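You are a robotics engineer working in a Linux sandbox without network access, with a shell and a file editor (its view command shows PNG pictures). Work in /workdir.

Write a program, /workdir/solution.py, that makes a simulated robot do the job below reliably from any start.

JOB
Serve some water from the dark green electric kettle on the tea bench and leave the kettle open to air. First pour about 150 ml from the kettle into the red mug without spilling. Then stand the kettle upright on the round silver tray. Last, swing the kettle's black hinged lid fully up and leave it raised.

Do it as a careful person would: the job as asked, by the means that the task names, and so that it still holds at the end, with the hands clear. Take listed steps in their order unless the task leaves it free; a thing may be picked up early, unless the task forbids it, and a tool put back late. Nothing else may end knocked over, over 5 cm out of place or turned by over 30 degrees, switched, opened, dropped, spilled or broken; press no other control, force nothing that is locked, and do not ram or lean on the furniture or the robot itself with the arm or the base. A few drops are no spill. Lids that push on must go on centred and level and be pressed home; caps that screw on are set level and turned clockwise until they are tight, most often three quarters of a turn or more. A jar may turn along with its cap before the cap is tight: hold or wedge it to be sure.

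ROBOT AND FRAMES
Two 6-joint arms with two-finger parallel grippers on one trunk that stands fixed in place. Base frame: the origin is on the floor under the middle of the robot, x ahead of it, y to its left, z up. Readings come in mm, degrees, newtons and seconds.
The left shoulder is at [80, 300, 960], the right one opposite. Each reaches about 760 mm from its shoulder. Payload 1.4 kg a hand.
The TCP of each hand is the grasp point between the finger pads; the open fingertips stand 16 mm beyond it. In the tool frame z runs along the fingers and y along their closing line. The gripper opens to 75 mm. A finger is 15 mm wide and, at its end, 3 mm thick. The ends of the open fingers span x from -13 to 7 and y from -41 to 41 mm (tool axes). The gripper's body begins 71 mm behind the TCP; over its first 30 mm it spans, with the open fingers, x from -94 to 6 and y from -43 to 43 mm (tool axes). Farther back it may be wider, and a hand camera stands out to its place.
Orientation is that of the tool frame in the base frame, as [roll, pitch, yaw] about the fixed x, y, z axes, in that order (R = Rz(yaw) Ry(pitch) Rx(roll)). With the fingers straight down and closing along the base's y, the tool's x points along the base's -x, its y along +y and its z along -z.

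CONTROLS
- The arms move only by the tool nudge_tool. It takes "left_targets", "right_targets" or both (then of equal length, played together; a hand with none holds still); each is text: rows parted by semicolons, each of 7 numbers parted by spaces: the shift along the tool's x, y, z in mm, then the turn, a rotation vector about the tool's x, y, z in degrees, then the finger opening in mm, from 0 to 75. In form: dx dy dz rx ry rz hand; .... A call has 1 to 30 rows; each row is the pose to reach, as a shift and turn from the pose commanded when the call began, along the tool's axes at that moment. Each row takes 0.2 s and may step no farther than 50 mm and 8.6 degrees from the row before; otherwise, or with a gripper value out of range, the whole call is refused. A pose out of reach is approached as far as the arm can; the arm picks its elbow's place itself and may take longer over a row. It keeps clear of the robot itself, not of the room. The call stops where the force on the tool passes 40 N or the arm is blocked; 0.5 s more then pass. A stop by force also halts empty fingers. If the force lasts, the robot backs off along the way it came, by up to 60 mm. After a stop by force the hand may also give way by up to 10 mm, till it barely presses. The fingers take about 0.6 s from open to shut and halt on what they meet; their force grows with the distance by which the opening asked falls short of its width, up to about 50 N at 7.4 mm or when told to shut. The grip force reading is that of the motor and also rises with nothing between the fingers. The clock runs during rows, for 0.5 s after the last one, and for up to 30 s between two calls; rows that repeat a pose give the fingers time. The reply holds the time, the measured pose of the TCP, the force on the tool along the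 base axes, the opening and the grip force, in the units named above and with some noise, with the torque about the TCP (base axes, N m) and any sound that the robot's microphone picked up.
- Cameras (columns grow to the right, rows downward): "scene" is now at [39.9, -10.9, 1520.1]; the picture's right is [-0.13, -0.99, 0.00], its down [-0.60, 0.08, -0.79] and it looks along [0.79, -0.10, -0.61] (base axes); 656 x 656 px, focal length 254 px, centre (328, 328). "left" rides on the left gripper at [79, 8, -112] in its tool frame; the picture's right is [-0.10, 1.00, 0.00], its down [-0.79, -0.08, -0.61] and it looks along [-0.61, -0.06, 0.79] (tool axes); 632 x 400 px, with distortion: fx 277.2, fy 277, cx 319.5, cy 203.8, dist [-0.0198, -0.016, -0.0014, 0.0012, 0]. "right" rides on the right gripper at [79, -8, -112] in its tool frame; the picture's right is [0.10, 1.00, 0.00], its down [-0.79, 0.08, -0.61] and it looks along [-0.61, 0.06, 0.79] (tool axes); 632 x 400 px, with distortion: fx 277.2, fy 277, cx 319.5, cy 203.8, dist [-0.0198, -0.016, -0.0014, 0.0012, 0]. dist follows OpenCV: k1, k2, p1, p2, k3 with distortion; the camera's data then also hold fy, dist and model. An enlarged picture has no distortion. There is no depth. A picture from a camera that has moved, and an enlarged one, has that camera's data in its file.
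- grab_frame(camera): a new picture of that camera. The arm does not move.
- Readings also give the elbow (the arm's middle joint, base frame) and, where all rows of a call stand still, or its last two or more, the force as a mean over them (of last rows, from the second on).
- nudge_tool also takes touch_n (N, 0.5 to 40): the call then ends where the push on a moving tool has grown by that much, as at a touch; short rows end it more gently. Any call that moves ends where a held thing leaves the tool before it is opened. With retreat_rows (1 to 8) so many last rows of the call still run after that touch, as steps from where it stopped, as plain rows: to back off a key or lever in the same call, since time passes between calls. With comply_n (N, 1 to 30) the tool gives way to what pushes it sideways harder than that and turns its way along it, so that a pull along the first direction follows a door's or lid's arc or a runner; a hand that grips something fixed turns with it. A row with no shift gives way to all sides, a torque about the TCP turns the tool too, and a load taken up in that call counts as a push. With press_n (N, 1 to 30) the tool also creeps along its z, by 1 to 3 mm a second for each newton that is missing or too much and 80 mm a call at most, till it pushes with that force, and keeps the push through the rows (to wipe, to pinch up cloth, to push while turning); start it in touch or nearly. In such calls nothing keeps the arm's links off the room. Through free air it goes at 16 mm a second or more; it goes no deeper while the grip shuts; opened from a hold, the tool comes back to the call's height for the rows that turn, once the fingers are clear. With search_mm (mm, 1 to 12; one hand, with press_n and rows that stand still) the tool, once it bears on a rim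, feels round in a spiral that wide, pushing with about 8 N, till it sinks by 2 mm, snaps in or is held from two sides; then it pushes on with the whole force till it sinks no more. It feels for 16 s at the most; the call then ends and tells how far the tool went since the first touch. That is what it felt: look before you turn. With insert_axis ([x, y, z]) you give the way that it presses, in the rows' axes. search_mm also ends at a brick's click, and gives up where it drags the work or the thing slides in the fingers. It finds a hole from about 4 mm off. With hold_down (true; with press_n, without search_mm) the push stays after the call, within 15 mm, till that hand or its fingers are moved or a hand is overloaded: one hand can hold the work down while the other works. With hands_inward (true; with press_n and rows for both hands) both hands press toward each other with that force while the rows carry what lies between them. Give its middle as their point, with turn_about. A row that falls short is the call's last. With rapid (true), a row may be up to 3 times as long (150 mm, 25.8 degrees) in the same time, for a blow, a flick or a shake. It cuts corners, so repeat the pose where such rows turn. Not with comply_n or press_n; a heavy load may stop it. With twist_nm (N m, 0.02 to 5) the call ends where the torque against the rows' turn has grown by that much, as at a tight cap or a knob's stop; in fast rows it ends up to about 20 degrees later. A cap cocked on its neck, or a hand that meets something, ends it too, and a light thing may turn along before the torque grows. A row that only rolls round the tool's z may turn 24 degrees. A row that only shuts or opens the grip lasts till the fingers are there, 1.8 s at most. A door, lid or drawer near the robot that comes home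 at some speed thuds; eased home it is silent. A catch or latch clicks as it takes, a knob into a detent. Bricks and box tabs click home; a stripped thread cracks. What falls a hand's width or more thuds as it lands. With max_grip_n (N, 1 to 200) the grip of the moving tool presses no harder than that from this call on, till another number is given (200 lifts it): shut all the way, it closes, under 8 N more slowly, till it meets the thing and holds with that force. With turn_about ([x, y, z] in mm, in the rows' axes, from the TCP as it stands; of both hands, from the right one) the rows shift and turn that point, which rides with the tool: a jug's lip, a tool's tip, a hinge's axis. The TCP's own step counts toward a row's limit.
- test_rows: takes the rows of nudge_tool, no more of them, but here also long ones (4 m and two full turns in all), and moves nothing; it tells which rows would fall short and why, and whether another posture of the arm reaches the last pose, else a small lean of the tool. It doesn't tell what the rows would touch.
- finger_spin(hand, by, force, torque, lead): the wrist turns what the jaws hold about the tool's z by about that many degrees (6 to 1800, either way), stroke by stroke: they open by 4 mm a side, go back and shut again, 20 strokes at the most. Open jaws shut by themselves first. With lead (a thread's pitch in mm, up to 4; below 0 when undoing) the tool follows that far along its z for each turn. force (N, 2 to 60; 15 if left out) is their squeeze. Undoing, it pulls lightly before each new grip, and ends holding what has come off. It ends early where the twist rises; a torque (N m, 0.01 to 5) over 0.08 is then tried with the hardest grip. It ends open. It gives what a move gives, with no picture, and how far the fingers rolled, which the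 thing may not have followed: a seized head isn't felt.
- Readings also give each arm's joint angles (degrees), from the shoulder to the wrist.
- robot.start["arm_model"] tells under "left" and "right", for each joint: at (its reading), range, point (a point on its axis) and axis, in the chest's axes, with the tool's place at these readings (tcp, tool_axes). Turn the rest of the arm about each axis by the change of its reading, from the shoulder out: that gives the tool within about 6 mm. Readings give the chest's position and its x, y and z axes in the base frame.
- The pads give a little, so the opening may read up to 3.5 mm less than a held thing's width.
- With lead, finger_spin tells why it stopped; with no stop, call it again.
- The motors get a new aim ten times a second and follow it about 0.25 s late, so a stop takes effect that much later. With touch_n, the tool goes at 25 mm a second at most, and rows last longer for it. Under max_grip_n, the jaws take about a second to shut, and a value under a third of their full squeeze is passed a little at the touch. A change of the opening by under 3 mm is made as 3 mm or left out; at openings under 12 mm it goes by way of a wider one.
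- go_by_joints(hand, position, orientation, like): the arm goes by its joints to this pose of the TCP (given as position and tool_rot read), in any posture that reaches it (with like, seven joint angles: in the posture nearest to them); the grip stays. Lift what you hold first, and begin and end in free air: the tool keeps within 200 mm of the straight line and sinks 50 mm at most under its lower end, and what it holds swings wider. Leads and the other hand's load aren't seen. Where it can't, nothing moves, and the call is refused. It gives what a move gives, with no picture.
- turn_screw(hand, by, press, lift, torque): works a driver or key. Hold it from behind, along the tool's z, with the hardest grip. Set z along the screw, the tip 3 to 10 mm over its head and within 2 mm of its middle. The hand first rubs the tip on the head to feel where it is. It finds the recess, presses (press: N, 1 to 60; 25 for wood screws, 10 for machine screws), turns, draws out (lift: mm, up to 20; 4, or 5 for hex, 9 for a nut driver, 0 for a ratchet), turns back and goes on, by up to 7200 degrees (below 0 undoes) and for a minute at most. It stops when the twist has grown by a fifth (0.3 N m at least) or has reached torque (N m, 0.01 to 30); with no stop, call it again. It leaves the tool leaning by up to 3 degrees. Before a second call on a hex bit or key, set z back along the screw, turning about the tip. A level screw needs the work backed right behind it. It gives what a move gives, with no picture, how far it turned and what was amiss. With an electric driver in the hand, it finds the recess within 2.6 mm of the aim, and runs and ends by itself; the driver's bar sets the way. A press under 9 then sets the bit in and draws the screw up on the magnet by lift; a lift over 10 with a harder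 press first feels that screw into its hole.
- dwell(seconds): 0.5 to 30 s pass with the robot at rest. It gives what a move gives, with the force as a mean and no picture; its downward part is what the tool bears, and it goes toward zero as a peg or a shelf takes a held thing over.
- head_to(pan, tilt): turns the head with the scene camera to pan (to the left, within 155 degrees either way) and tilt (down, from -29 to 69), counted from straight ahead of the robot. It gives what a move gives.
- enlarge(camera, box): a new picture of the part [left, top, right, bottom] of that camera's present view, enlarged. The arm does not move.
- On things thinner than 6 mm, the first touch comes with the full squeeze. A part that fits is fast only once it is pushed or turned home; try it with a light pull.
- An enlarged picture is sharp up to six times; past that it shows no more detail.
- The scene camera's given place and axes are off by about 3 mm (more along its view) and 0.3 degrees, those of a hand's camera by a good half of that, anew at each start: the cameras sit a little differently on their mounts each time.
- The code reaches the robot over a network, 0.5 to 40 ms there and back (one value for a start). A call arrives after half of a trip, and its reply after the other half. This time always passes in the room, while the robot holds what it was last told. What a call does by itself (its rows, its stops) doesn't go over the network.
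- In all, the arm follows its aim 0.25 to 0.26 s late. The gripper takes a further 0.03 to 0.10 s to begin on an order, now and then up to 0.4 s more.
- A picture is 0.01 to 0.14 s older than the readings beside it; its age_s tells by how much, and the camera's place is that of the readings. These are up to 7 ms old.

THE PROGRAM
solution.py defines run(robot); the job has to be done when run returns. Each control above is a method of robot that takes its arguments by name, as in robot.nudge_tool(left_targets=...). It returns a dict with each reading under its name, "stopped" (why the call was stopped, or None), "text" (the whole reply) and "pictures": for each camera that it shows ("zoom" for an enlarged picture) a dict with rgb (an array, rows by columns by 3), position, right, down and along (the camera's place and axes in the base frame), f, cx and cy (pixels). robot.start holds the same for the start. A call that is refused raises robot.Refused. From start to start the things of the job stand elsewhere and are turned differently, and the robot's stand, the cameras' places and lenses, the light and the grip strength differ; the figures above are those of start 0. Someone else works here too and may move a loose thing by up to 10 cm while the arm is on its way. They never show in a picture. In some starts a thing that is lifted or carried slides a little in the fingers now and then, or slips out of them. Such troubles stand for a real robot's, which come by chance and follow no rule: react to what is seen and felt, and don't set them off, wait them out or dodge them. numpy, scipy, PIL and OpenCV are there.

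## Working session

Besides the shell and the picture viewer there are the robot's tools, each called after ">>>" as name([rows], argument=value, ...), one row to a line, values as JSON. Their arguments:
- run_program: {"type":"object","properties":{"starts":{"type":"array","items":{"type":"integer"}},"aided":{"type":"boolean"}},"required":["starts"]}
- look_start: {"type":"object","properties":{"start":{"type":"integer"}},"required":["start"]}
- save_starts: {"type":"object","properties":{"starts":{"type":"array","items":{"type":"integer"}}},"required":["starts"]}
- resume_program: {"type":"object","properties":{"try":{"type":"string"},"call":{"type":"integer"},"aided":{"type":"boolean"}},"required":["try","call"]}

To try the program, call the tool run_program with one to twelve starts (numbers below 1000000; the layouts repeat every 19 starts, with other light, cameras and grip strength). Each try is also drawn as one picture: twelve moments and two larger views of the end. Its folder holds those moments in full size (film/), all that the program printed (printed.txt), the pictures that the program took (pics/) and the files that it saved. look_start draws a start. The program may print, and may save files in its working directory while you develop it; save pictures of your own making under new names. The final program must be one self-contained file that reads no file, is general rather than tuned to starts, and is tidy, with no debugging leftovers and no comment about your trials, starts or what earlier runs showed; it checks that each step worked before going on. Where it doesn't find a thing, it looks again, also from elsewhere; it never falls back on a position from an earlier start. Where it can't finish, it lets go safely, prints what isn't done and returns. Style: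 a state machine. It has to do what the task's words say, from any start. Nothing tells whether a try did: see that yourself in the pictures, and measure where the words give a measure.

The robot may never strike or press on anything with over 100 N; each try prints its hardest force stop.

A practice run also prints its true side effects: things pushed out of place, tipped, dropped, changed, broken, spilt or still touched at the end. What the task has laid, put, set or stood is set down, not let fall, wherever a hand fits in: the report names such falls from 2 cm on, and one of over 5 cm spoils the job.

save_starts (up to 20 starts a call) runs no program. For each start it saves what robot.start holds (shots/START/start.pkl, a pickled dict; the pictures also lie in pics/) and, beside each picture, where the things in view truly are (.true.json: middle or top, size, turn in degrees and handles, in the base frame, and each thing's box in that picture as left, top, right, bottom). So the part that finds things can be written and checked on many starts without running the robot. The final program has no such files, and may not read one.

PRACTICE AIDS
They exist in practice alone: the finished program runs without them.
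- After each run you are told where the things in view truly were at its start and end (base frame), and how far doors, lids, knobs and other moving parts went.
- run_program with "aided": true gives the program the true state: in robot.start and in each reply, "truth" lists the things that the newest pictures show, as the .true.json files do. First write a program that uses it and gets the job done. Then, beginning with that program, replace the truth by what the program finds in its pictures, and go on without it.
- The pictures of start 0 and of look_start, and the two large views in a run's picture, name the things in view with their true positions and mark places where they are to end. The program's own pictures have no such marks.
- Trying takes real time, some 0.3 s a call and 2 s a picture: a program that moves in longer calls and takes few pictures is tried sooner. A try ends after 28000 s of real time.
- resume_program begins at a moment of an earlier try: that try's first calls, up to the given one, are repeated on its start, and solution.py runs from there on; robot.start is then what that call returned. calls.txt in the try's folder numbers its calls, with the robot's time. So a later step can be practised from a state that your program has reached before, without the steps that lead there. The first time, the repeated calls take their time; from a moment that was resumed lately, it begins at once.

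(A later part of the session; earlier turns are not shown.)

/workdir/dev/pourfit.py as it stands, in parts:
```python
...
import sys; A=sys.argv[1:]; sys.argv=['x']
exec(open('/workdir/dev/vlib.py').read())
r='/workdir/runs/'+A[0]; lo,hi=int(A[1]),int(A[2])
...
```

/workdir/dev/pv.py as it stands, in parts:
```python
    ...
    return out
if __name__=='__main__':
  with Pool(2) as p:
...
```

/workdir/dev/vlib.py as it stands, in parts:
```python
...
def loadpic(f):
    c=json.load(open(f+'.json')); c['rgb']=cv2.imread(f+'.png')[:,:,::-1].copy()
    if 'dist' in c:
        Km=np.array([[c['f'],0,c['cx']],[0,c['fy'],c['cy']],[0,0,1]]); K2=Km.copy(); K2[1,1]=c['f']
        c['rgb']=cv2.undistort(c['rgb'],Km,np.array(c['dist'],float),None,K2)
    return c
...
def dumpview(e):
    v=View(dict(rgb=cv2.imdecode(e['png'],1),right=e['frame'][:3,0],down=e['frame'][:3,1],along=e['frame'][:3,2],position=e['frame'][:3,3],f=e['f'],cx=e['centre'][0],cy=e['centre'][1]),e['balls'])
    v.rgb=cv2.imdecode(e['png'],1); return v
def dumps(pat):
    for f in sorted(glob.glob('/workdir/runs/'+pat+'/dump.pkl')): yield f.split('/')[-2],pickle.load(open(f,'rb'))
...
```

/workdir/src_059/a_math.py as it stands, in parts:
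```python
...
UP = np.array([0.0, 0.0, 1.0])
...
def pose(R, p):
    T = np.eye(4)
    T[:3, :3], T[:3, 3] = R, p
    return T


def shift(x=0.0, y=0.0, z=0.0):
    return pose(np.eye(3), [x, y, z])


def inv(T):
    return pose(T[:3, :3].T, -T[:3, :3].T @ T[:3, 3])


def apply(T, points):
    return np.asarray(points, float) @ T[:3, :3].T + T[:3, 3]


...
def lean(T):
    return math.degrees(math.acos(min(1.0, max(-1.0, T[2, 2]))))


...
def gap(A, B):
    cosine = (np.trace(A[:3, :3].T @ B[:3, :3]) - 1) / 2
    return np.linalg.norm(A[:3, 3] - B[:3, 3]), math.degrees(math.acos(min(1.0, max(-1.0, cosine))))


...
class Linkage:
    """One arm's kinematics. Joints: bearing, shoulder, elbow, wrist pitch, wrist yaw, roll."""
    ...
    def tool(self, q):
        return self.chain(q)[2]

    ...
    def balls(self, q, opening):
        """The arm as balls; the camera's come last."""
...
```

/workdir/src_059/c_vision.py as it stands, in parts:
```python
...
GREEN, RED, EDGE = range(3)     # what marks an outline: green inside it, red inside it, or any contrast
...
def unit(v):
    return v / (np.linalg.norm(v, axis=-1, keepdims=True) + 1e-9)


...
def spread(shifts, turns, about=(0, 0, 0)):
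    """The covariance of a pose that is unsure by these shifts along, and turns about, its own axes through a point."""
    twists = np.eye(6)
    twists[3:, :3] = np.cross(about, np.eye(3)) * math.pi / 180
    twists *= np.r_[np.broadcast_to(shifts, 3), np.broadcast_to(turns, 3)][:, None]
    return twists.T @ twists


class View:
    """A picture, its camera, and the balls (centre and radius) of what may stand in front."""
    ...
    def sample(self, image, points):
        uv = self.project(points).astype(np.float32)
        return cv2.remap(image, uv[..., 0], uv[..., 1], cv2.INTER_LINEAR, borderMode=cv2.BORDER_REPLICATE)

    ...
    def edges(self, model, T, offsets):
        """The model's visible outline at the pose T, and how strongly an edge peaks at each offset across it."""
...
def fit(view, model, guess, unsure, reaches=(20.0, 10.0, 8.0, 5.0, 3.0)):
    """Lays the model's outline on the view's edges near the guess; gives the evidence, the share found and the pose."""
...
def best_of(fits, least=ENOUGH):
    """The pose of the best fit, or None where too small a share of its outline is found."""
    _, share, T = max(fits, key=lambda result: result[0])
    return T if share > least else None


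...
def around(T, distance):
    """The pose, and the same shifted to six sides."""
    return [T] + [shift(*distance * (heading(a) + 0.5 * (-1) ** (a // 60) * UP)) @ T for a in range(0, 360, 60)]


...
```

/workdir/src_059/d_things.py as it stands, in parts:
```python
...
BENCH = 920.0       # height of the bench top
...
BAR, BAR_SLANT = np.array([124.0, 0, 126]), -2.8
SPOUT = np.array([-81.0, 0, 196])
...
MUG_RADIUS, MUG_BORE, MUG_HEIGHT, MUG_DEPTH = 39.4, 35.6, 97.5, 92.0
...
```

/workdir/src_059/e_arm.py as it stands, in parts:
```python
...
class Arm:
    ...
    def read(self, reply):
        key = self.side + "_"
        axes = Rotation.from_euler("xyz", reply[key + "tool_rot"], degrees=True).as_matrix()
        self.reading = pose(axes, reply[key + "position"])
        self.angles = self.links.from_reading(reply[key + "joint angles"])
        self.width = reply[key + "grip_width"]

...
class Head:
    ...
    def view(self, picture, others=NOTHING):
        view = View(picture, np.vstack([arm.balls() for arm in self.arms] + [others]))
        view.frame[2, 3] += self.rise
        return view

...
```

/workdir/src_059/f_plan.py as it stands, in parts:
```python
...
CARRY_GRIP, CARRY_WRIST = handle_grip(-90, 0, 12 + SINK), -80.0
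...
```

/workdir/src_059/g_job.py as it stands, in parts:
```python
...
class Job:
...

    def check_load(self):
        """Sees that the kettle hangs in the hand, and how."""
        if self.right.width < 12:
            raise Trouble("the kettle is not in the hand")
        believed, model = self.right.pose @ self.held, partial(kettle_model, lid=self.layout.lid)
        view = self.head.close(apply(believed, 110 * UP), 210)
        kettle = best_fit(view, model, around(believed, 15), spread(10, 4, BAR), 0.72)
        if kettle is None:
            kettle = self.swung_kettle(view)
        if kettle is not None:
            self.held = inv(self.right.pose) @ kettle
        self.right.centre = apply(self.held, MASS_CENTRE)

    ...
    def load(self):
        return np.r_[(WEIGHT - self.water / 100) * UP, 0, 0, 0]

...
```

View /tmp/m.png

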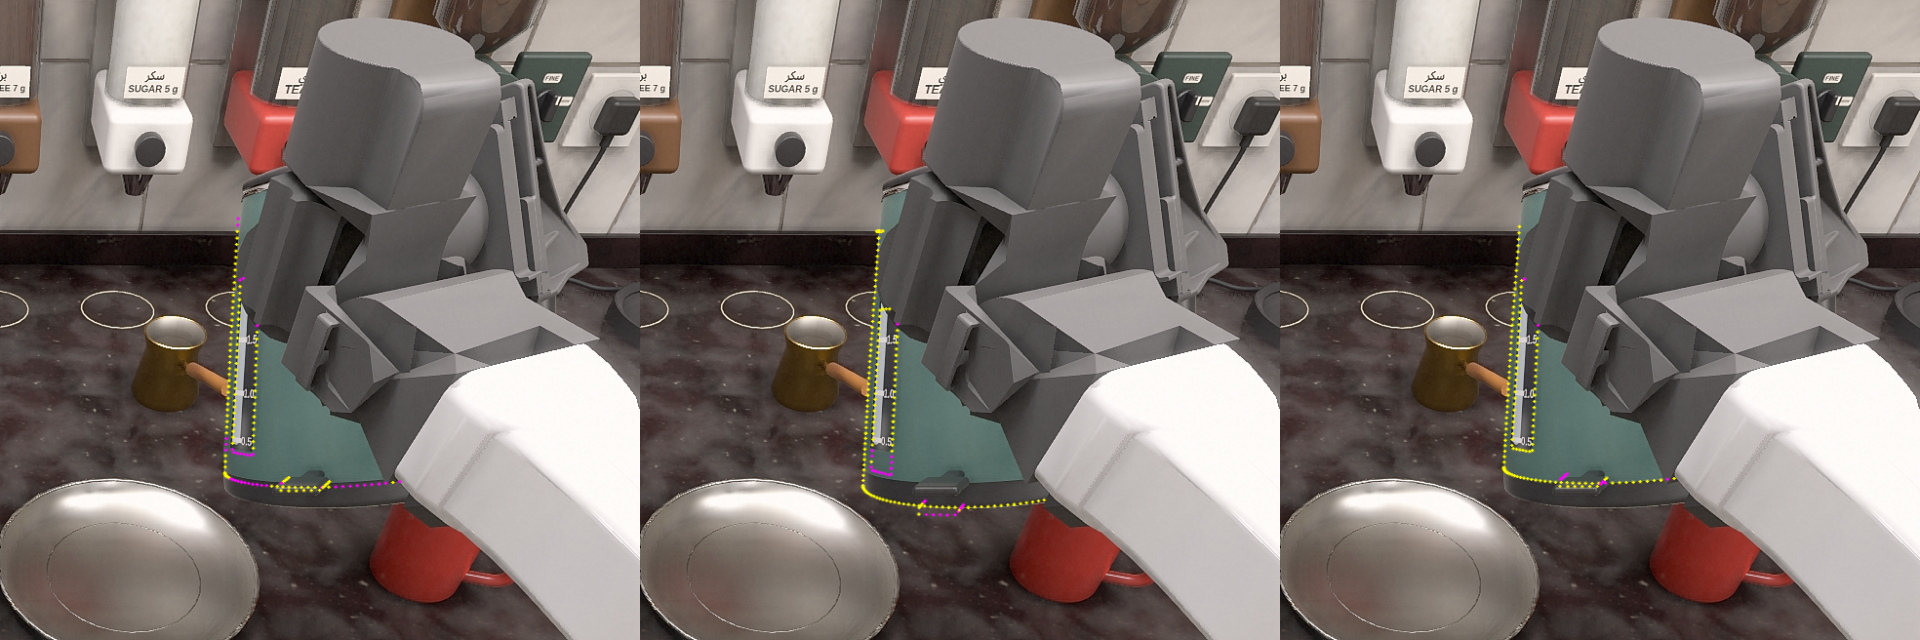

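```bash
cd /workdir && cat > dev/cl1.py <<'E'
exec(open('/workdir/dev/vlib.py').read())
import sys
cv2.setNumThreads(1)
E=[]
for r,D in dumps('0[456]*'):
    if int(r[:3])<44: continue
    for i,d in enumerate(D):
        if d['who']=='check_load' and d['K'] is not None and len(d['guesses'])==7 and d['lid']==0:
            if gap(d['guesses'][0],d['K'])[1]<20: E.append((r,i,dumpview(d),d['guesses'][0],d['K']))
L=Linkage('right'); b=np.array([2.6,-3.7,1.7,-1.5,-4.3,2.7]); q=np.array([20.4,9.7,70.6,4,-76.2,-32.4])
R=Rotation.from_rotvec([-11.2,-5.8,-3.2],degrees=True).as_matrix()
K=L.tool(q)@inv(CARRY_GRIP)@pose(R,BAR+[-14.9,19,-6.5]-R@BAR)
E.append(('060_297',0,View(loadpic('/workdir/runs/060_start297/pics/064_zoom'),L.balls(q-b,21.4)),L.tool(q-b)@inv(CARRY_GRIP),K))
def parts(v,T,model=kettle_model):
    off=np.linspace(-2.25,2.25,17); rows,peaks=v.edges(model,T,off)
    if len(rows)==0: return 0,0,0,0
    hit=peaks@np.exp(-0.5*(off/0.9)**2)
    P,A=apply(T,rows[:,:3]),rows[:,3:6]@T[:3,:3].T
    c=v.sample(v.cues,P[:,None]+A[:,None]*np.array([-4.,4])[:,None])[...,GREEN]
    g=rows[:,6]==GREEN
    return hit.sum(),len(rows),(hit*g*(1-c[:,0])).sum(),(g*(c[:,0]-c[:,1])).sum()
rng=np.random.default_rng(0); out=[]
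for r,i,v,G,K in E[int(sys.argv[1])::2]:
    print(r,i,'true bar off',apply(K,BAR)-apply(G,BAR),'rot %.0f'%gap(G,K)[1],flush=True)
    F=[]
    for g in around(G,15)+around(shift(*rng.normal(0,8,3))@G,15)+[K@shift(z=z) for z in (-25,-17,0,17)]:
        ev,sh,T=fit(v,kettle_model,g,spread(10,4,BAR))
        F.append((ev,sh,*parts(v,T),*(apply(T,SPOUT)-apply(K,SPOUT)),np.linalg.norm(apply(T,BAR)-apply(G,BAR))))
    out.append((r,i,np.array(F)))
pickle.dump(out,open('/tmp/cl%s.pkl'%sys.argv[1],'wb'))
E
(OMP_NUM_THREADS=1 python3 dev/cl1.py 0 > /tmp/lu0.txt &  OMP_NUM_THREADS=1 python3 dev/cl1.py 1 > /tmp/lu1.txt; wait); cat /tmp/lu0.txt /tmp/lu1.txt | sed -E 's/ +/ /g' | paste - - ; cat > /tmp/q.py <<'E'
import pickle,numpy as np
np.set_printoptions(precision=1,suppress=True,linewidth=200)
O=pickle.load(open('/tmp/cl0.pkl','rb'))+pickle.load(open('/tmp/cl1.pkl','rb'))
S={'now':lambda F:F[:,0],'ungreen':lambda F:F[:,0]-F[:,4],'ungreen2':lambda F:F[:,0]-2*F[:,4],'step':lambda F:F[:,0]+F[:,5],'miss.5':lambda F:F[:,2]-.5*F[:,3],'share*ev':lambda F:F[:,0]*F[:,1]**2}
for k,f in S.items():
    M=[]
    for r,i,F in O:
        s=f(F); good=np.abs(F[:,8]+4)<10
        if good.any() and (~good).any(): M.append((s[good].max()-s[~good].max())/max(1,abs(s[good].max())))
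    z=np.array([F[f(F).argmax(),8] for r,i,F in O])
    print(k,'margins',np.round(np.sort(M)[:8]*100),'z err',np.sort(z)[[0,1,2,len(z)//2,-2,-1]])
E
python3 /tmp/q.py
```

```text
044_start125 5 true bar off [ 5.2 -14.3 -1. ] rot 7	044_start127 5 true bar off [ 12.8 -10.1 2.7] rot 5
044_start128 40 true bar off [3.2 2.3 3.8] rot 2	044_start128 102 true bar off [ 2.8 -5.4 5.6] rot 5
044_start129 55 true bar off [-5.8 -8.4 4.5] rot 1	044_start130 54 true bar off [-0.8 -5.5 10.7] rot 5
044_start133 59 true bar off [-1.4 -5. 4. ] rot 8	046_start117 57 true bar off [-4. -4.6 5.2] rot 2
046_start128 52 true bar off [-6.7 -6.6 14.5] rot 6	046_start131 60 true bar off [-9.6 -6.3 10.4] rot 7
046_start132 61 true bar off [-4.1 -4.8 4.5] rot 6	047_start128 15 true bar off [ 3. -1.7 7.2] rot 4
048_start134 9 true bar off [ 8.4 -4.6 8.2] rot 2	048_start140 14 true bar off [4.8 1.7 4. ] rot 4
049_start134 58 true bar off [-3.9 -3.8 5.9] rot 8	049_start137 25 true bar off [ 6.4 -13.2 8.2] rot 4
049_start137 75 true bar off [-4. -5.3 4.5] rot 1	049_start140 61 true bar off [-2.3 -3.8 3.9] rot 3
049_start142 29 true bar off [ 10.8 -14.2 7.9] rot 8	049_start142 81 true bar off [-0.4 -4.7 5.4] rot 1
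052_start212 16 true bar off [ 11.3 -10.4 -0.7] rot 8	053_start212 10 true bar off [ 6.6 -8.3 -0.9] rot 6
053_start212 56 true bar off [-7.6 -9.5 6.9] rot 2	053_start212 105 true bar off [ -8.2 -11.5 5.8] rot 2
054_start212 55 true bar off [ -9.6 -12. 5.8] rot 2	054_start221 58 true bar off [-0.8 -0.7 1. ] rot 1
054_start230 54 true bar off [-11.3 2.2 6.8] rot 6	054_start231 62 true bar off [-7.8 -2.1 3.3] rot 1
054_start235 56 true bar off [-13.5 1.1 11.5] rot 9	054_start250 60 true bar off [-3.1 8.7 8.4] rot 2
058_start271 10 true bar off [-1.2 -0.5 7.1] rot 6	058_start278 10 true bar off [-11.4 12.9 1.1] rot 4
060_297 0 true bar off [-5.1 -0. 3.7] rot 12	044_start125 50 true bar off [-3.8 0.6 3.6] rot 1
044_start127 48 true bar off [ 0.1 -6.3 2.2] rot 6	044_start128 53 true bar off [3.7 1.1 4.6] rot 4
044_start129 10 true bar off [ 5.9 -9.3 6.1] rot 5	044_start130 5 true bar off [4.3 2.2 9.8] rot 3
044_start133 10 true bar off [ 10.3 -13.8 8.6] rot 7	046_start117 10 true bar off [14.6 -6.8 1.6] rot 7
046_start128 5 true bar off [ 3.9 -0.7 8.1] rot 3	046_start131 15 true bar off [ 4. -7.7 9.5] rot 4
046_start132 15 true bar off [ 1.5 -12.3 5.5] rot 11	047_start128 4 true bar off [-0.7 -2.9 5.2] rot 1
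047_start128 62 true bar off [-8.2 -6.4 12.4] rot 13	048_start137 25 true bar off [ 8. -12.9 7.8] rot 5
049_start134 9 true bar off [ 9.5 -5.4 8.6] rot 4	049_start134 61 true bar off [-1.5 -1.1 4.6] rot 1
049_start137 72 true bar off [ -3.5 -15.5 3.5] rot 6	049_start140 14 true bar off [3.7 1.3 4.4] rot 3
049_start140 64 true bar off [-8. 2. 2.1] rot 1	049_start142 78 true bar off [-7. -8.3 5.9] rot 2
052_start212 10 true bar off [ 9. -1. -0.4] rot 6	052_start212 17 true bar off [-10.8 -11.3 3.8] rot 4
053_start212 16 true bar off [ 6.8 -5.6 4.3] rot 8	053_start212 62 true bar off [ 5.9 -7.4 3.1] rot 5
054_start212 10 true bar off [ 6.5 -7.2 3. ] rot 5	054_start221 11 true bar off [1.5 1.9 3.8] rot 7
054_start230 5 true bar off [ 4.8 -2. 11.6] rot 2	054_start231 15 true bar off [7.3 7.2 3.4] rot 6
054_start235 11 true bar off [ 6. -3.5 4.4] rot 5	054_start250 15 true bar off [5. 0.7 3.9] rot 13
058_start261 5 true bar off [ 4.8 -5. 13.2] rot 2	058_start276 10 true bar off [ 4.2 -9.3 6. ] rot 7
061_start297 13 true bar off [-5.1 -0.4 5.5] rot 7	
now margins [-7.  7.  8.  9. 10. 10. 11. 13.] z err [-29.2  -6.5  -6.3  -1.4   1.6   1.9]
ungreen margins [ 4. 10. 33. 35. 40. 42. 42. 42.] z err [-12.1  -6.5  -6.3  -1.4   1.7   1.9]
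ungreen2 margins [-23.  30.  50.  55.  56.  62.  64.  65.] z err [-17.5 -12.1  -6.5  -1.3   1.7   1.9]
step margins [ 5.  6. 17. 20. 20. 20. 20. 22.] z err [-12.1  -6.5  -6.3  -1.4   1.6   1.9]
miss.5 margins [ 6. 14. 19. 21. 24. 24. 27. 29.] z err [-12.1  -6.9  -6.5  -1.3   1.7   1.9]
share*ev margins [ 7.  8. 11. 20. 21. 23. 28. 28.] z err [-12.1  -6.7  -6.5  -1.4   1.7   1.9]
```

```bash
cd /workdir && cat > dev/dp1.py <<'E'
exec(open('/workdir/dev/vlib.py').read())
import sys
cv2.setNumThreads(1)
def parts(v,T,model=kettle_model):
    off=np.linspace(-2.25,2.25,17); rows,peaks=v.edges(model,T,off)
    if len(rows)==0: return 0
    hit=peaks@np.exp(-0.5*(off/0.9)**2)
    P,A=apply(T,rows[:,:3]),rows[:,3:6]@T[:3,:3].T
    c=v.sample(v.cues,(P-4*A)[:,None])[:,0,GREEN]
    return (hit*(rows[:,6]==GREEN)*(1-c)).sum()
runs=[(r,D) for r,D in dumps('0[56]*') if any(d['who']=='pour' and d['name']=='kettle' for d in D)]
for r,D in runs[int(sys.argv[1])::2]:
    res=[];ug=[];used=[]
    P=[(D[i-1],d) for i,d in enumerate(D) if d['who']=='pour' and d['name']=='kettle' and d['K'] is not None and d['mug'] is not None]
    for m,d in P[:6]+P[6::4]:
        v=dumpview(d); T=d['T']; eye=v.frame[:3,3]; u=unit(apply(T,SPOUT)-eye)
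        true=apply(d['K'],SPOUT)-d['mug']-MUG_HEIGHT*UP; mouth=apply(m['T'],MUG_HEIGHT*UP)
        F=[]
        for s in (-30,-15,0,15,30):
            ev,sh,X=fit(v,kettle_model,shift(*s*u)@T,spread(12,2,SPOUT),(8.,5.,3.))
            F.append((ev-parts(v,X),ev,X))
        a,b,X=max(F,key=lambda x:x[0])
        res.append((apply(X,SPOUT)-mouth-true)@u); ug.append(a/b); used.append((apply(T,SPOUT)-mouth-true)@u)
    print(r[:3],r[-3:],'free',np.round(res).astype(int),'used',np.round(used).astype(int)[[0,3,5,-1]],'ev ratio %.2f..%.2f'%(min(ug),max(ug)),flush=True)
E
(OMP_NUM_THREADS=1 python3 dev/dp1.py 0 > /tmp/lu0.txt &  OMP_NUM_THREADS=1 python3 dev/dp1.py 1 > /tmp/lu1.txt; wait); cat /tmp/lu0.txt /tmp/lu1.txt
```

```text
053 212 free [ 7 14 12 13 12  7 10 19 19 10  8 18  8 12] used [12 13 10 11] ev ratio 0.67..0.87
054 221 free [11 14 12  8  9 10 13 14 17 28] used [10  8 11 18] ev ratio 0.72..0.86
054 231 free [11 11  9  8  7  7  7  8  9 12] used [11  8  7 12] ev ratio 0.66..0.88
054 250 free [12 12 11 12 10 11 10 11 12 14] used [8 9 9 8] ev ratio 0.67..0.85
058 271 free [11  9  9  9  9  9  9 15 10 19] used [12  9  8 14] ev ratio 0.73..0.85
058 278 free [ 15  12  18  11  18   9  14  15  16 -28] used [4 4 2 0] ev ratio 0.55..0.86
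054 212 free [ 8  9 10 10  9  9  9  8  9 21] used [10 10 10 11] ev ratio 0.70..0.88
054 230 free [11 11 10  9  7  7  6  7  9 11] used [ 5  9  7 10] ev ratio 0.74..0.90
054 235 free [13 14 14 11 12 11 12 11 12 15] used [14 13 12 14] ev ratio 0.72..0.84
058 261 free [ 5  4  4  4  5  6  6  7  6  7 17] used [13 13 14 10] ev ratio 0.67..0.78
058 276 free [17 17 22 19 18 15 15 10 12 11] used [10  9 11  6] ev ratio 0.66..0.78
061 297 free [ 18  14  17  17   6  16  15  18  21 -20] used [15 17 17 19] ev ratio 0.72..0.91
```

```bash
cd /workdir && cat > dev/dp2.py <<'E'
exec(open('/workdir/dev/vlib.py').read())
import sys
cv2.setNumThreads(1)
_ev=evidence; MODE={'c':0}
def evidence(view,model,T,width=1.5):
    offsets=np.linspace(-2.5*width,2.5*width,17); rows,peaks=view.edges(model,T,offsets)
    if len(rows)==0: return 0.0
    hit=peaks@np.exp(-0.5*(offsets/width)**2)
    if MODE['c']:
        c=view.sample(view.cues,apply(T,rows[:,:3]-4*rows[:,3:6])[:,None])[:,0,GREEN]
        hit=hit*np.where(rows[:,6]==GREEN,np.minimum(1,c*MODE['c']),1)
    return hit.sum()-0.25*len(rows)
def replay(P,err,gain):
    arm=P[0][1]['guesses'][0]@shift(*err); exp=arm; lift=0; out=[]
    for k,(m,d,v) in enumerate(P):
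        if k:
            M=d['guesses'][0]@inv(P[k-1][1]['T']); arm=M@arm; exp=M@K
        mug=m['T']
        score,share,steady=fit(v,kettle_model,exp,spread(2,0.6,SPOUT))
        jumps=[fit(v,kettle_model,T,spread(10,3,SPOUT)) for T in around(exp,25)]
        K=best_of([(1.4*score,share,steady)]+jumps)
        if K is None:
            if share<=0.5: out.append([np.nan]*3); break
            K=steady
        sp=apply(K,SPOUT); ex=sp[2]-mug[2,3]-apply(arm,SPOUT)[2]+BENCH-lift; sight=sp-v.frame[:3,3]
        beyond=ex-np.clip(ex,-5,5)
        if lean(d['K'])<68: lift+=gain*beyond; beyond*=1-gain
        K=shift(*-sight*beyond/sight[2])@K
        out.append(apply(K,SPOUT)-apply(mug,MUG_HEIGHT*UP)-(apply(d['K'],SPOUT)-d['mug']-MUG_HEIGHT*UP))
    return np.array(out),lift
if __name__=='__main__':
  runs=[(r,D) for r,D in dumps('0[56]*') if any(d['who']=='pour' and d['name']=='kettle' for d in D)]
  for r,D in runs[int(sys.argv[1])::2]:
    P=[(D[i-1],d,dumpview(d)) for i,d in enumerate(D) if d['who']=='pour' and d['name']=='kettle' and d['K'] is not None and d['mug'] is not None][:21]
    for err in ((0,0,0),(-20,0,-20),(20,0,20)):
        txt=''
        for c,gain in ((0,0),(0,0.5),(2,0.5)):
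            MODE['c']=c; o,lift=replay(P,err,gain)
            h=np.linalg.norm(o[-6:,:2],axis=1).max()
            txt+=' | n%2d xy%3.0f z%4.0f lift%4.0f'%(len(o),h,o[-3:,2].mean(),lift)
        print(r[:3],r[-3:],'%3d'%err[0],txt,flush=True)
E
(OMP_NUM_THREADS=1 python3 dev/dp2.py 0 > /tmp/lu0.txt 2>&1 &  OMP_NUM_THREADS=1 python3 dev/dp2.py 1 > /tmp/lu1.txt 2>&1; wait); cat /tmp/lu0.txt /tmp/lu1.txt
```

```text
Still running in the background as job /tmp/bash_jobs.1000/e5ad6a1a3526 (pid 14901).
```

```bash
cd /workdir; cat /tmp/bash_jobs.1000/e5ad6a1a3526/rc 2>/dev/null; ls -la /tmp/lu0.txt /tmp/lu1.txt; wc -l /tmp/lu0.txt /tmp/lu1.txt; ps aux | grep dp2 | head; cmp solution.py final_059.py && echo same
```

```text
-rw-r--r-- 1 agent agent 1692 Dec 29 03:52 /tmp/lu0.txt
-rw-r--r-- 1 agent agent 1598 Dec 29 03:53 /tmp/lu1.txt
  18 /tmp/lu0.txt
  17 /tmp/lu1.txt
  35 total
agent    14929  0.0  0.0   4320  2676 ?        S    03:53   0:00 grep dp2
same
```

```bash
cd /workdir; cat solution.py | sed -n 1,420p
```

```text
"""Pours 150 ml from the green kettle into the red mug, stands the kettle on the tray, and raises its lid.

The head camera finds the things by fitting their outlines, and each hand is lined up by its own camera before it
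grips. The right hand carries and pours while the left camera watches the spout and the water in the mug. Then the
right hand holds the kettle down while the left one frees the lid, and the left one swings the lid up.
"""
import itertools
import math
from contextlib import suppress
from functools import partial

import cv2
import numpy as np
from scipy.optimize import least_squares
from scipy.spatial.distance import cdist
from scipy.spatial.transform import Rotation

# ---------------------------------------------------------------- geometry (mm, degrees, newtons)

UP = np.array([0.0, 0.0, 1.0])
NOTHING = np.zeros((0, 4))


def rot(axis, degrees):
    x, y, z = np.asarray(axis, float) / np.linalg.norm(axis)
    cross = np.array([[0, -z, y], [z, 0, -x], [-y, x, 0]])
    angle = math.radians(degrees)
    return np.eye(3) + math.sin(angle) * cross + (1 - math.cos(angle)) * cross @ cross


def rotvec(R):
    return np.degrees(Rotation.from_matrix(R).as_rotvec())


def pose(R, p):
    T = np.eye(4)
    T[:3, :3], T[:3, 3] = R, p
    return T


def shift(x=0.0, y=0.0, z=0.0):
    return pose(np.eye(3), [x, y, z])


def inv(T):
    return pose(T[:3, :3].T, -T[:3, :3].T @ T[:3, 3])


def apply(T, points):
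    return np.asarray(points, float) @ T[:3, :3].T + T[:3, 3]


def heading(degrees):
    return np.array([math.cos(math.radians(degrees)), math.sin(math.radians(degrees)), 0.0])


def bearing(v):
    return math.degrees(math.atan2(v[1], v[0]))


def wrap(degrees):
    return (degrees + 180.0) % 360.0 - 180.0


def standing(p, yaw):
    return pose(rot(UP, yaw), p)


def lean(T):
    return math.degrees(math.acos(min(1.0, max(-1.0, T[2, 2]))))


def blend(A, B, s):
    turn = Rotation.from_matrix(A[:3, :3].T @ B[:3, :3]).as_rotvec()
    return pose(A[:3, :3] @ Rotation.from_rotvec(turn * s).as_matrix(), A[:3, 3] * (1 - s) + B[:3, 3] * s)


def gap(A, B):
    cosine = (np.trace(A[:3, :3].T @ B[:3, :3]) - 1) / 2
    return np.linalg.norm(A[:3, 3] - B[:3, 3]), math.degrees(math.acos(min(1.0, max(-1.0, cosine))))


def between(A, B, step=15.0, turn=4.0):
    """Poses from just after A up to B."""
    far, angle = gap(A, B)
    n = max(1, math.ceil(far / step), math.ceil(angle / turn))
    return [blend(A, B, (i + 1) / n) for i in range(n)]


def placed(T, balls):
    """Balls, as rows of centre and radius, moved by T."""
    return np.column_stack([apply(T, balls[:, :3]), balls[:, 3]])


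def room(A, B):
    """The least gap between two sets of balls."""
    return (cdist(A[:, :3], B[:, :3]) - A[:, 3:] - B[:, 3]).min()


def sight_gaps(eye, points, balls):
    """The gap that each point's line of sight leaves to the nearest ball."""
    sight, centres = points - eye, balls[:, :3] - eye
    s = np.clip(sight @ centres.T / (sight ** 2).sum(1, keepdims=True), 0, 1)
    return (np.linalg.norm(s[..., None] * sight[:, None] - centres, axis=2) - balls[:, 3]).min(1, initial=np.inf)


def hand_axes(yaw, pitch):
    """Tool axes with the fingers along the heading yaw, pitched down, and closing horizontally."""
    return rot(UP, yaw) @ rot([0, 1, 0], pitch + 90)


class Linkage:
    """One arm's kinematics. Joints: bearing, shoulder, elbow, wrist pitch, wrist yaw, roll."""

    ROOT, UPPER, FORE, BEND, LINK, HAND, OFFSET = 20.0, 264.0, 252.3, 13.76, 74.0, 166.3, 44.0
    LOW = np.array([-148.0, -88, 2, -88, -88, -118])
    HIGH = np.array([148.0, 118, 175, 88, 88, 118])
    STIFFNESS = np.array([80.0, 80, 80, 10, 10, 10])      # N m per radian
    FINGER = np.array([[0.0, 1, 10, 9], [-4, 4, -5, 13], [-9, 8, -23, 18], [-14, 12, -43, 24], [-55, 0, -52, 32]])
    PALM = np.array([[-15.0, 40, -74, 26], [-15, -40, -74, 26], [-18, 0, -82, 38], [-62, 0, -85, 48],
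                     [-44, 0, -130, 42], [-44, 0, -172, 42], [-85, 0, -166, 42]])
    CAMERA = np.array([[42.0, 0, -110, 22], [74, 0, -118, 24], [97, 0, -127, 19]])

    def __init__(self, side):
        self.sign = 1.0 if side == "left" else -1.0
        self.base = np.array([60.0, 300.0 * self.sign, 960.0])

    def from_reading(self, a):
        return np.array([-self.sign * a[0], a[1], a[3], a[4], self.sign * (a[5] - 90), -self.sign * a[6]])

    def chain(self, q):
        """A point on each joint's axis, each axis, and the tool's pose."""
        out, left = heading(q[0]), heading(q[0] + 90)

        def along(a):
            return out * math.sin(math.radians(a)) + UP * math.cos(math.radians(a))

        shoulder = self.base + self.ROOT * out
        elbow = shoulder + self.UPPER * along(q[1])
        fore = elbow + self.FORE * along(q[1] + q[2] - self.BEND)
        link, under = along(q[1] + q[2] + q[3]), along(q[1] + q[2] + q[3] + 90)
        wrist = fore + self.LINK * link
        c, s = math.cos(math.radians(q[4])), math.sin(math.radians(q[4]))
        z, side = c * link + s * left, c * left - s * link
        c, s = math.cos(math.radians(q[5])), math.sin(math.radians(q[5]))
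        x, y = c * under + s * side, c * side - s * under
        tool = pose(np.column_stack([x, y, z]), wrist + self.HAND * z + self.OFFSET * x)
        origins = np.array([self.base, shoulder, elbow, fore, wrist, wrist])
        return origins, np.array([UP, left, left, left, -under, z]), tool

    def tool(self, q):
        return self.chain(q)[2]

    def wrist(self, T):
        """The way from the arm's root to its wrist, for a tool pose."""
        return apply(T, [-self.OFFSET, 0, -self.HAND]) - self.base

    def solve(self, T):
        """The joints for a tool pose, or None where it is too far."""
        x, z, w = T[:3, 0], T[:3, 2], self.wrist(T)
        out, left = heading(bearing(w)), heading(bearing(w) + 90)
        sine = max(-1.0, min(1.0, z @ left))
        a = math.atan2(z @ out, z[2])
        if a < -math.pi / 2:
            a += 2 * math.pi
        link, under = out * math.sin(a) + UP * math.cos(a), out * math.cos(a) - UP * math.sin(a)
        side = math.sqrt(1 - sine * sine) * left - sine * link
        r, h = w @ out - self.ROOT - self.LINK * math.sin(a), w[2] - self.LINK * math.cos(a)
        c = (r * r + h * h - self.UPPER ** 2 - self.FORE ** 2) / (2 * self.UPPER * self.FORE)
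        if abs(c) > 1:
            return None
        e = math.acos(c)
        shoulder = math.degrees(math.atan2(r, h) - math.atan2(self.FORE * math.sin(e), self.UPPER + self.FORE * c))
        elbow = math.degrees(e) + self.BEND
        return np.array([bearing(w), shoulder, elbow, math.degrees(a) - shoulder - elbow,
                         math.degrees(math.asin(sine)), math.degrees(math.atan2(x @ side, x @ under))])

    def margin(self, q):
        """Degrees left to the nearest joint limit or to the stretched elbow."""
        if q is None:
            return -99.0
        return float(min((q - self.LOW).min(), (self.HIGH - q).min(), q[2] - self.BEND - 12))

    def offset(self, q, force, point, couple=(0, 0, 0)):
        """How far beyond q the soft joints must aim for the tool to exert a force at its point, and a couple."""
        origins, axes, tool = self.chain(q)
        torque = ((np.cross(apply(tool, point) - origins, force) / 1000 + couple) * axes).sum(1)
        return np.degrees(torque / self.STIFFNESS)

    def balls(self, q, opening):
        """The arm as balls; the camera's come last."""
        origins, _, tool = self.chain(q)
        finger = self.FINGER + [0, opening / 2, 0, 0]
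        s = np.linspace(0, 1, 6)[:, None]
        shoulder, elbow, fore = origins[1:4]
        links = np.vstack([shoulder + s[3:] * (elbow - shoulder), elbow + s[1:] * (fore - elbow)])
        return np.vstack([np.column_stack([links, np.full(len(links), 42.0)]),
                          placed(tool, np.vstack([finger, finger * [1, -1, 1, 1], self.PALM, self.CAMERA]))])

    def arc(self, A, B):
        """Poses from A to B that swing about the arm's root and so keep the wrist's attitude."""
        a, b = (standing(self.base, bearing(self.wrist(T))) for T in (A, B))
        shares = np.linspace(0, 1, len(between(A, B)) + 1)[1:]
        return [blend(a, b, s) @ blend(inv(a) @ A, inv(b) @ B, s) for s in shares]

# ---------------------------------------------------------------- fitting outlines to pictures

GREEN, RED, EDGE = range(3)     # what marks an outline: green inside it, red inside it, or any contrast
ENOUGH = 0.62                   # the share of a thing's outline that has to be found


def unit(v):
    return v / (np.linalg.norm(v, axis=-1, keepdims=True) + 1e-9)


def ring(radius, z, start=0.0, end=360.0):
    a = np.radians(np.linspace(start, end, int(abs(end - start) / 4) + 2))
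    return np.column_stack([radius * np.cos(a), radius * np.sin(a), np.full(len(a), float(z))])


def traced(corners, step=4.0):
    """Evenly spaced points along a chain of corners."""
    corners = np.asarray(corners, float)
    way = np.concatenate([[0.0], np.cumsum(np.linalg.norm(np.diff(corners, axis=0), axis=1))])
    n = max(2, round(way[-1] / step))
    return np.column_stack([np.interp((np.arange(n) + 0.5) * way[-1] / n, way, c) for c in corners.T])


def outline(eye, corners, cue, inside=None, radius=0.0, step=4.0):
    """Rows of point, outward direction across the line of sight, and cue. With no inside, both flanks of a tube."""
    points = traced(corners, step)
    across = unit(np.cross(points - eye, np.gradient(points, axis=0)))
    if inside is None:
        points, across = np.vstack([points, points]), np.vstack([across, -across])
    else:
        across *= np.sign(((points - inside) * across).sum(1, keepdims=True))
    return np.column_stack([points + radius * across, across, np.full(len(points), cue)])


def flanks(eye, profile, cue):
    """The two sides of a turned body with this profile of (radius, z)."""
    r, z = traced(profile).T
    cosine = (r - np.gradient(r, z) * (z - eye[2])) / math.hypot(eye[0], eye[1])
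    if np.abs(cosine).max() > 0.97:
        return np.zeros((0, 7))
    angles = [math.atan2(eye[1], eye[0]) + side * np.arccos(cosine) for side in (1, -1)]
    sides = [np.column_stack([r * np.cos(a), r * np.sin(a), z]) for a in angles]
    return np.vstack([outline(eye, side, cue, UP * z.mean()) for side in sides])


def rounded(eye, centre, radii):
    """The outline of an ellipsoid."""
    sight = unit((eye - centre) / radii)
    u = unit(np.cross(sight, [0.1, 0.2, 1.0]))
    circle = ring(1, 0)[:, :2] @ [u, np.cross(sight, u)]
    return outline(eye, centre + radii * circle, EDGE, centre, step=2.5)


def unhidden(eye, rows, solid):
    """The rows whose line of sight passes through no part of the solid."""
    points = rows[:, :3] + 1.5 * rows[:, 3:6]
    path = points[:, None] + unit(eye - points)[:, None] * np.r_[4:40:4, 40:220:9][:, None]
    return rows[~solid(path).any(1)]


def spread(shifts, turns, about=(0, 0, 0)):
    """The covariance of a pose that is unsure by these shifts along, and turns about, its own axes through a point."""
    twists = np.eye(6)
    twists[3:, :3] = np.cross(about, np.eye(3)) * math.pi / 180
    twists *= np.r_[np.broadcast_to(shifts, 3), np.broadcast_to(turns, 3)][:, None]
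    return twists.T @ twists


class View:
    """A picture, its camera, and the balls (centre and radius) of what may stand in front."""

    def __init__(self, picture, balls):
        axes = np.column_stack([picture["right"], picture["down"], picture["along"]])
        self.frame = pose(Rotation.from_matrix(axes).as_matrix(), picture["position"])
        self.f, self.centre = picture["f"], np.array([picture["cx"], picture["cy"]])
        self.size = np.array(picture["rgb"].shape[1::-1])
        self.balls = balls
        self.logs = np.log(cv2.GaussianBlur(np.asarray(picture["rgb"], np.float32), (0, 0), 0.8) + 8)
        hue = self.logs[..., 1] - self.logs[..., 0]
        hue -= np.median(np.append(hue[np.abs(hue + 0.08) < 0.2], -0.08))
        green, red = np.clip((hue - 0.12) / 0.24, 0, 1), np.clip((-hue - 0.12) / 0.6, 0, 1)
        self.cues = np.dstack([green, red, self.logs.mean(2)])

    def project(self, points):
        local = apply(inv(self.frame), points)
        return self.centre + self.f * local[..., :2] / np.maximum(local[..., 2:], 1.0)

    def on_level(self, pixels, z):
        """Where the pixels' rays meet the height z."""
        pixels = (np.asarray(pixels, float) - self.centre) / self.f
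        rays = np.concatenate([pixels, np.ones_like(pixels[..., :1])], -1) @ self.frame[:3, :3].T
        return self.frame[:3, 3] + rays * (z - self.frame[2, 3]) / rays[..., 2:]

    def sample(self, image, points):
        uv = self.project(points).astype(np.float32)
        return cv2.remap(image, uv[..., 0], uv[..., 1], cv2.INTER_LINEAR, borderMode=cv2.BORDER_REPLICATE)

    def shows(self, points):
        uv = self.project(points)
        return (sight_gaps(self.frame[:3, 3], points, self.balls) > 0) & ((uv > 3) & (uv < self.size - 4)).all(1)

    def edges(self, model, T, offsets):
        """The model's visible outline at the pose T, and how strongly an edge peaks at each offset across it."""
        rows = model(apply(inv(T), self.frame[:3, 3]))
        rows = rows[self.shows(apply(T, rows[:, :3]))]
        if len(rows) == 0:
            return rows, np.zeros((0, len(offsets)))
        points, across = apply(T, rows[:, :3]), rows[:, 3:6] @ T[:3, :3].T
        along = unit(np.cross(across, points - self.frame[:3, 3]))
        lines = points[:, None] + across[:, None] * offsets[:, None]
        half = max(0.7, offsets[1] - offsets[0]) * across[:, None]
        beside = [lines + a * along[:, None] for a in (-1.2, 0, 1.2)]
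        step = sum(self.sample(self.cues, line - half) - self.sample(self.cues, line + half) for line in beside) / 3
        contrast = np.abs(step[..., EDGE]) + 0.4 * np.abs(step[..., GREEN]) + 0.4 * np.abs(step[..., RED])
        cue = rows[:, 6:] if offsets[-1] > 10 else EDGE     # colour finds an outline from afar, contrast places it
        strength = np.where(cue == GREEN, step[..., GREEN], np.where(cue == RED, step[..., RED], contrast))
        strength = cv2.GaussianBlur(np.maximum(strength, 0), (5, 1), 1.0)
        peak = (strength > np.roll(strength, 1, 1)) & (strength >= np.roll(strength, -1, 1))
        peak[:, [0, -1]] = False
        peaks = peak * strength ** 2 / (strength ** 2 + 0.15 ** 2)
        return rows, peaks / np.maximum(1.0, peaks.sum(1, keepdims=True) / max(1.5, offsets[-1] / 8))


def evidence(view, model, T, width=1.5):
    """How many more of the model's visible points lie on edges than would by chance."""
    offsets = np.linspace(-2.5 * width, 2.5 * width, 17)
    rows, peaks = view.edges(model, T, offsets)
    return (peaks @ np.exp(-0.5 * (offsets / width) ** 2)).sum() - 0.25 * len(rows)


def fit(view, model, guess, unsure, reaches=(20.0, 10.0, 8.0, 5.0, 3.0)):
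    """Lays the model's outline on the view's edges near the guess; gives the evidence, the share found and the pose."""
    prior = np.linalg.inv(unsure)
    random = np.random.default_rng(1)
    twist, T, share = np.zeros(6), guess, 0.0
    for reach in reaches:
        offsets = np.linspace(-reach, reach, 65 if reach > 5 else 25)
        rows, peaks = view.edges(model, T, offsets)
        if len(rows) < 20:
            return -math.inf, 0.0, guess
        J = np.column_stack([rows[:, 3:6], np.cross(rows[:, :3], rows[:, 3:6]) * math.pi / 180])
        JJ = (J[:, :, None] * J[:, None, :]).reshape(-1, 36)
        scatter = np.linalg.inv(prior + JJ.mean(0).reshape(6, 6) * (1.5 / reach) ** 2)
        steps = random.multivariate_normal(np.zeros(6), scatter, 80 if reach > 5 else 8, check_valid="ignore")
        steps[0] = 0
        for width in np.maximum(reach / np.array([5.0, 9.0, 16.0]), 0.6):
            kernel = np.exp(-0.5 * ((offsets[:, None] - offsets) / width) ** 2)
            masses, moments = peaks @ kernel, (peaks * offsets) @ kernel
            for _ in range(4):
                cells = np.rint((steps @ J.T + reach) / (offsets[1] - offsets[0])).astype(int)
                at = np.arange(len(rows)), np.clip(cells, 0, len(offsets) - 1)
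                mass = masses[at]
                trust = 0.5 / width ** 2 / (mass + 0.2)
                normal = ((trust * mass) @ JJ).reshape(-1, 6, 6) + prior
                steps = np.linalg.solve(normal, ((trust * moments[at]) @ J - prior @ twist)[..., None])[..., 0]
        best = np.argmax(np.log(mass + 0.2).sum(1) - ((twist + steps) @ prior * (twist + steps)).sum(1))
        twist, share = twist + steps[best], (mass[best] > 0.15).sum() / max(len(rows), 80)
        T = T @ pose(Rotation.from_rotvec(steps[best, 3:], degrees=True).as_matrix(), steps[best, :3])
    return evidence(view, model, T, 0.9), share, T


def best_of(fits, least=ENOUGH):
    """The pose of the best fit, or None where too small a share of its outline is found."""
    _, share, T = max(fits, key=lambda result: result[0])
    return T if share > least else None


def best_fit(view, model, guesses, unsure, least=ENOUGH):
    return best_of([fit(view, model, guess, unsure) for guess in guesses], least)


def around(T, distance):
    """The pose, and the same shifted to six sides."""
    return [T] + [shift(*distance * (heading(a) + 0.5 * (-1) ** (a // 60) * UP)) @ T for a in range(0, 360, 60)]


def glanced(view, T, angle=6.0):
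    """The pose, and the same as it would seem if the camera were turned to six sides."""
    turns = [pose(rot(heading(a), angle), np.zeros(3)) for a in range(0, 360, 60)]
    return [T] + [view.frame @ turn @ inv(view.frame) @ T for turn in turns]

# ---------------------------------------------------------------- the things

BENCH = 920.0       # height of the bench top

# The kettle's frame stands on the middle of its foot, with x toward the handle.
BODY = np.array([[77.7, 16.6], [69.5, 105], [59.6, 195.6]])
HANDLE = np.array([[x, 0, z] for x, z in [(64, 180.5), (99.5, 180.5), (110, 177), (118.5, 168.5), (122.5, 157.5),
                                          (127, 67.5), (123, 58), (115, 50), (105.5, 45.5), (78, 45.5)]])
BAR, BAR_SLANT = np.array([124.0, 0, 126]), -2.8
SPOUT = np.array([-81.0, 0, 196])
LIP = [r * heading(a) + 196.5 * UP for r, a in [(60.5, 140), (63.3, 156), (73.5, 168), (79.5, 174), (81, 180),
                                                (79.5, 186), (73.5, 192), (63.3, 204), (60.5, 220)]]
GAUGE = np.array([r * heading(a) + z * UP for r, a, z in [(76.8, -111.5, 35), (65.8, -111.5, 145.5),
                                                          (65.8, -92.7, 145.5), (76.8, -92.7, 35), (76.8, -111.5, 35)]])
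SWITCH = np.array([[100, -10, 26.3], [123, -10, 26.3], [123, 10, 26.3], [100, 10, 26.3]]) @ rot(UP, -59).T
LID = np.vstack([ring(56.8, 200.5, -135.5, 135.5), [56.8 * heading(-135.5) + 200.5 * UP]])
KNOB, KNOB_RADII = np.array([-14.5, 0, 223]), np.array([11.5, 11.5, 6.7])
HINGE, LID_AJAR, LID_OPEN = np.array([59.3, 0, 199]), 3.0, 82.0
KETTLE_BALLS = np.array([[0, 0, 45, 86], [0, 0, 110, 76], [0, 0, 170, 68], [-14, 0, 218, 18], [-68, 0, 186, 20],
                         [112, 0, 56, 24], [124, 0, 95, 22], [124, 0, 132, 22], [108, 0, 170, 24], [57, -96, 26, 20.0]])

MUG_RADIUS, MUG_BORE, MUG_HEIGHT, MUG_DEPTH = 39.4, 35.6, 97.5, 92.0
MUG_BALLS = np.array([[0, 0, 62, 54], [0, 0, 28, 48]]
                     + [[*point, 30] for point in ring(54, 50)[::8]])       # its handle may be anywhere
ML_PER_MM = 3.9
TRAY_RADIUS, TRAY_FLOOR, TRAY_HEIGHT = 115.5, 68.5, 19.0
TRAY_BALLS = np.array([[*point, 20] for point in ring(TRAY_RADIUS - 14, TRAY_HEIGHT - 20)[::6]])


def lid_pose(angle):
    return shift(*HINGE) @ pose(rot([0, 1, 0], angle), np.zeros(3)) @ shift(*-HINGE)


def in_body(points):
```

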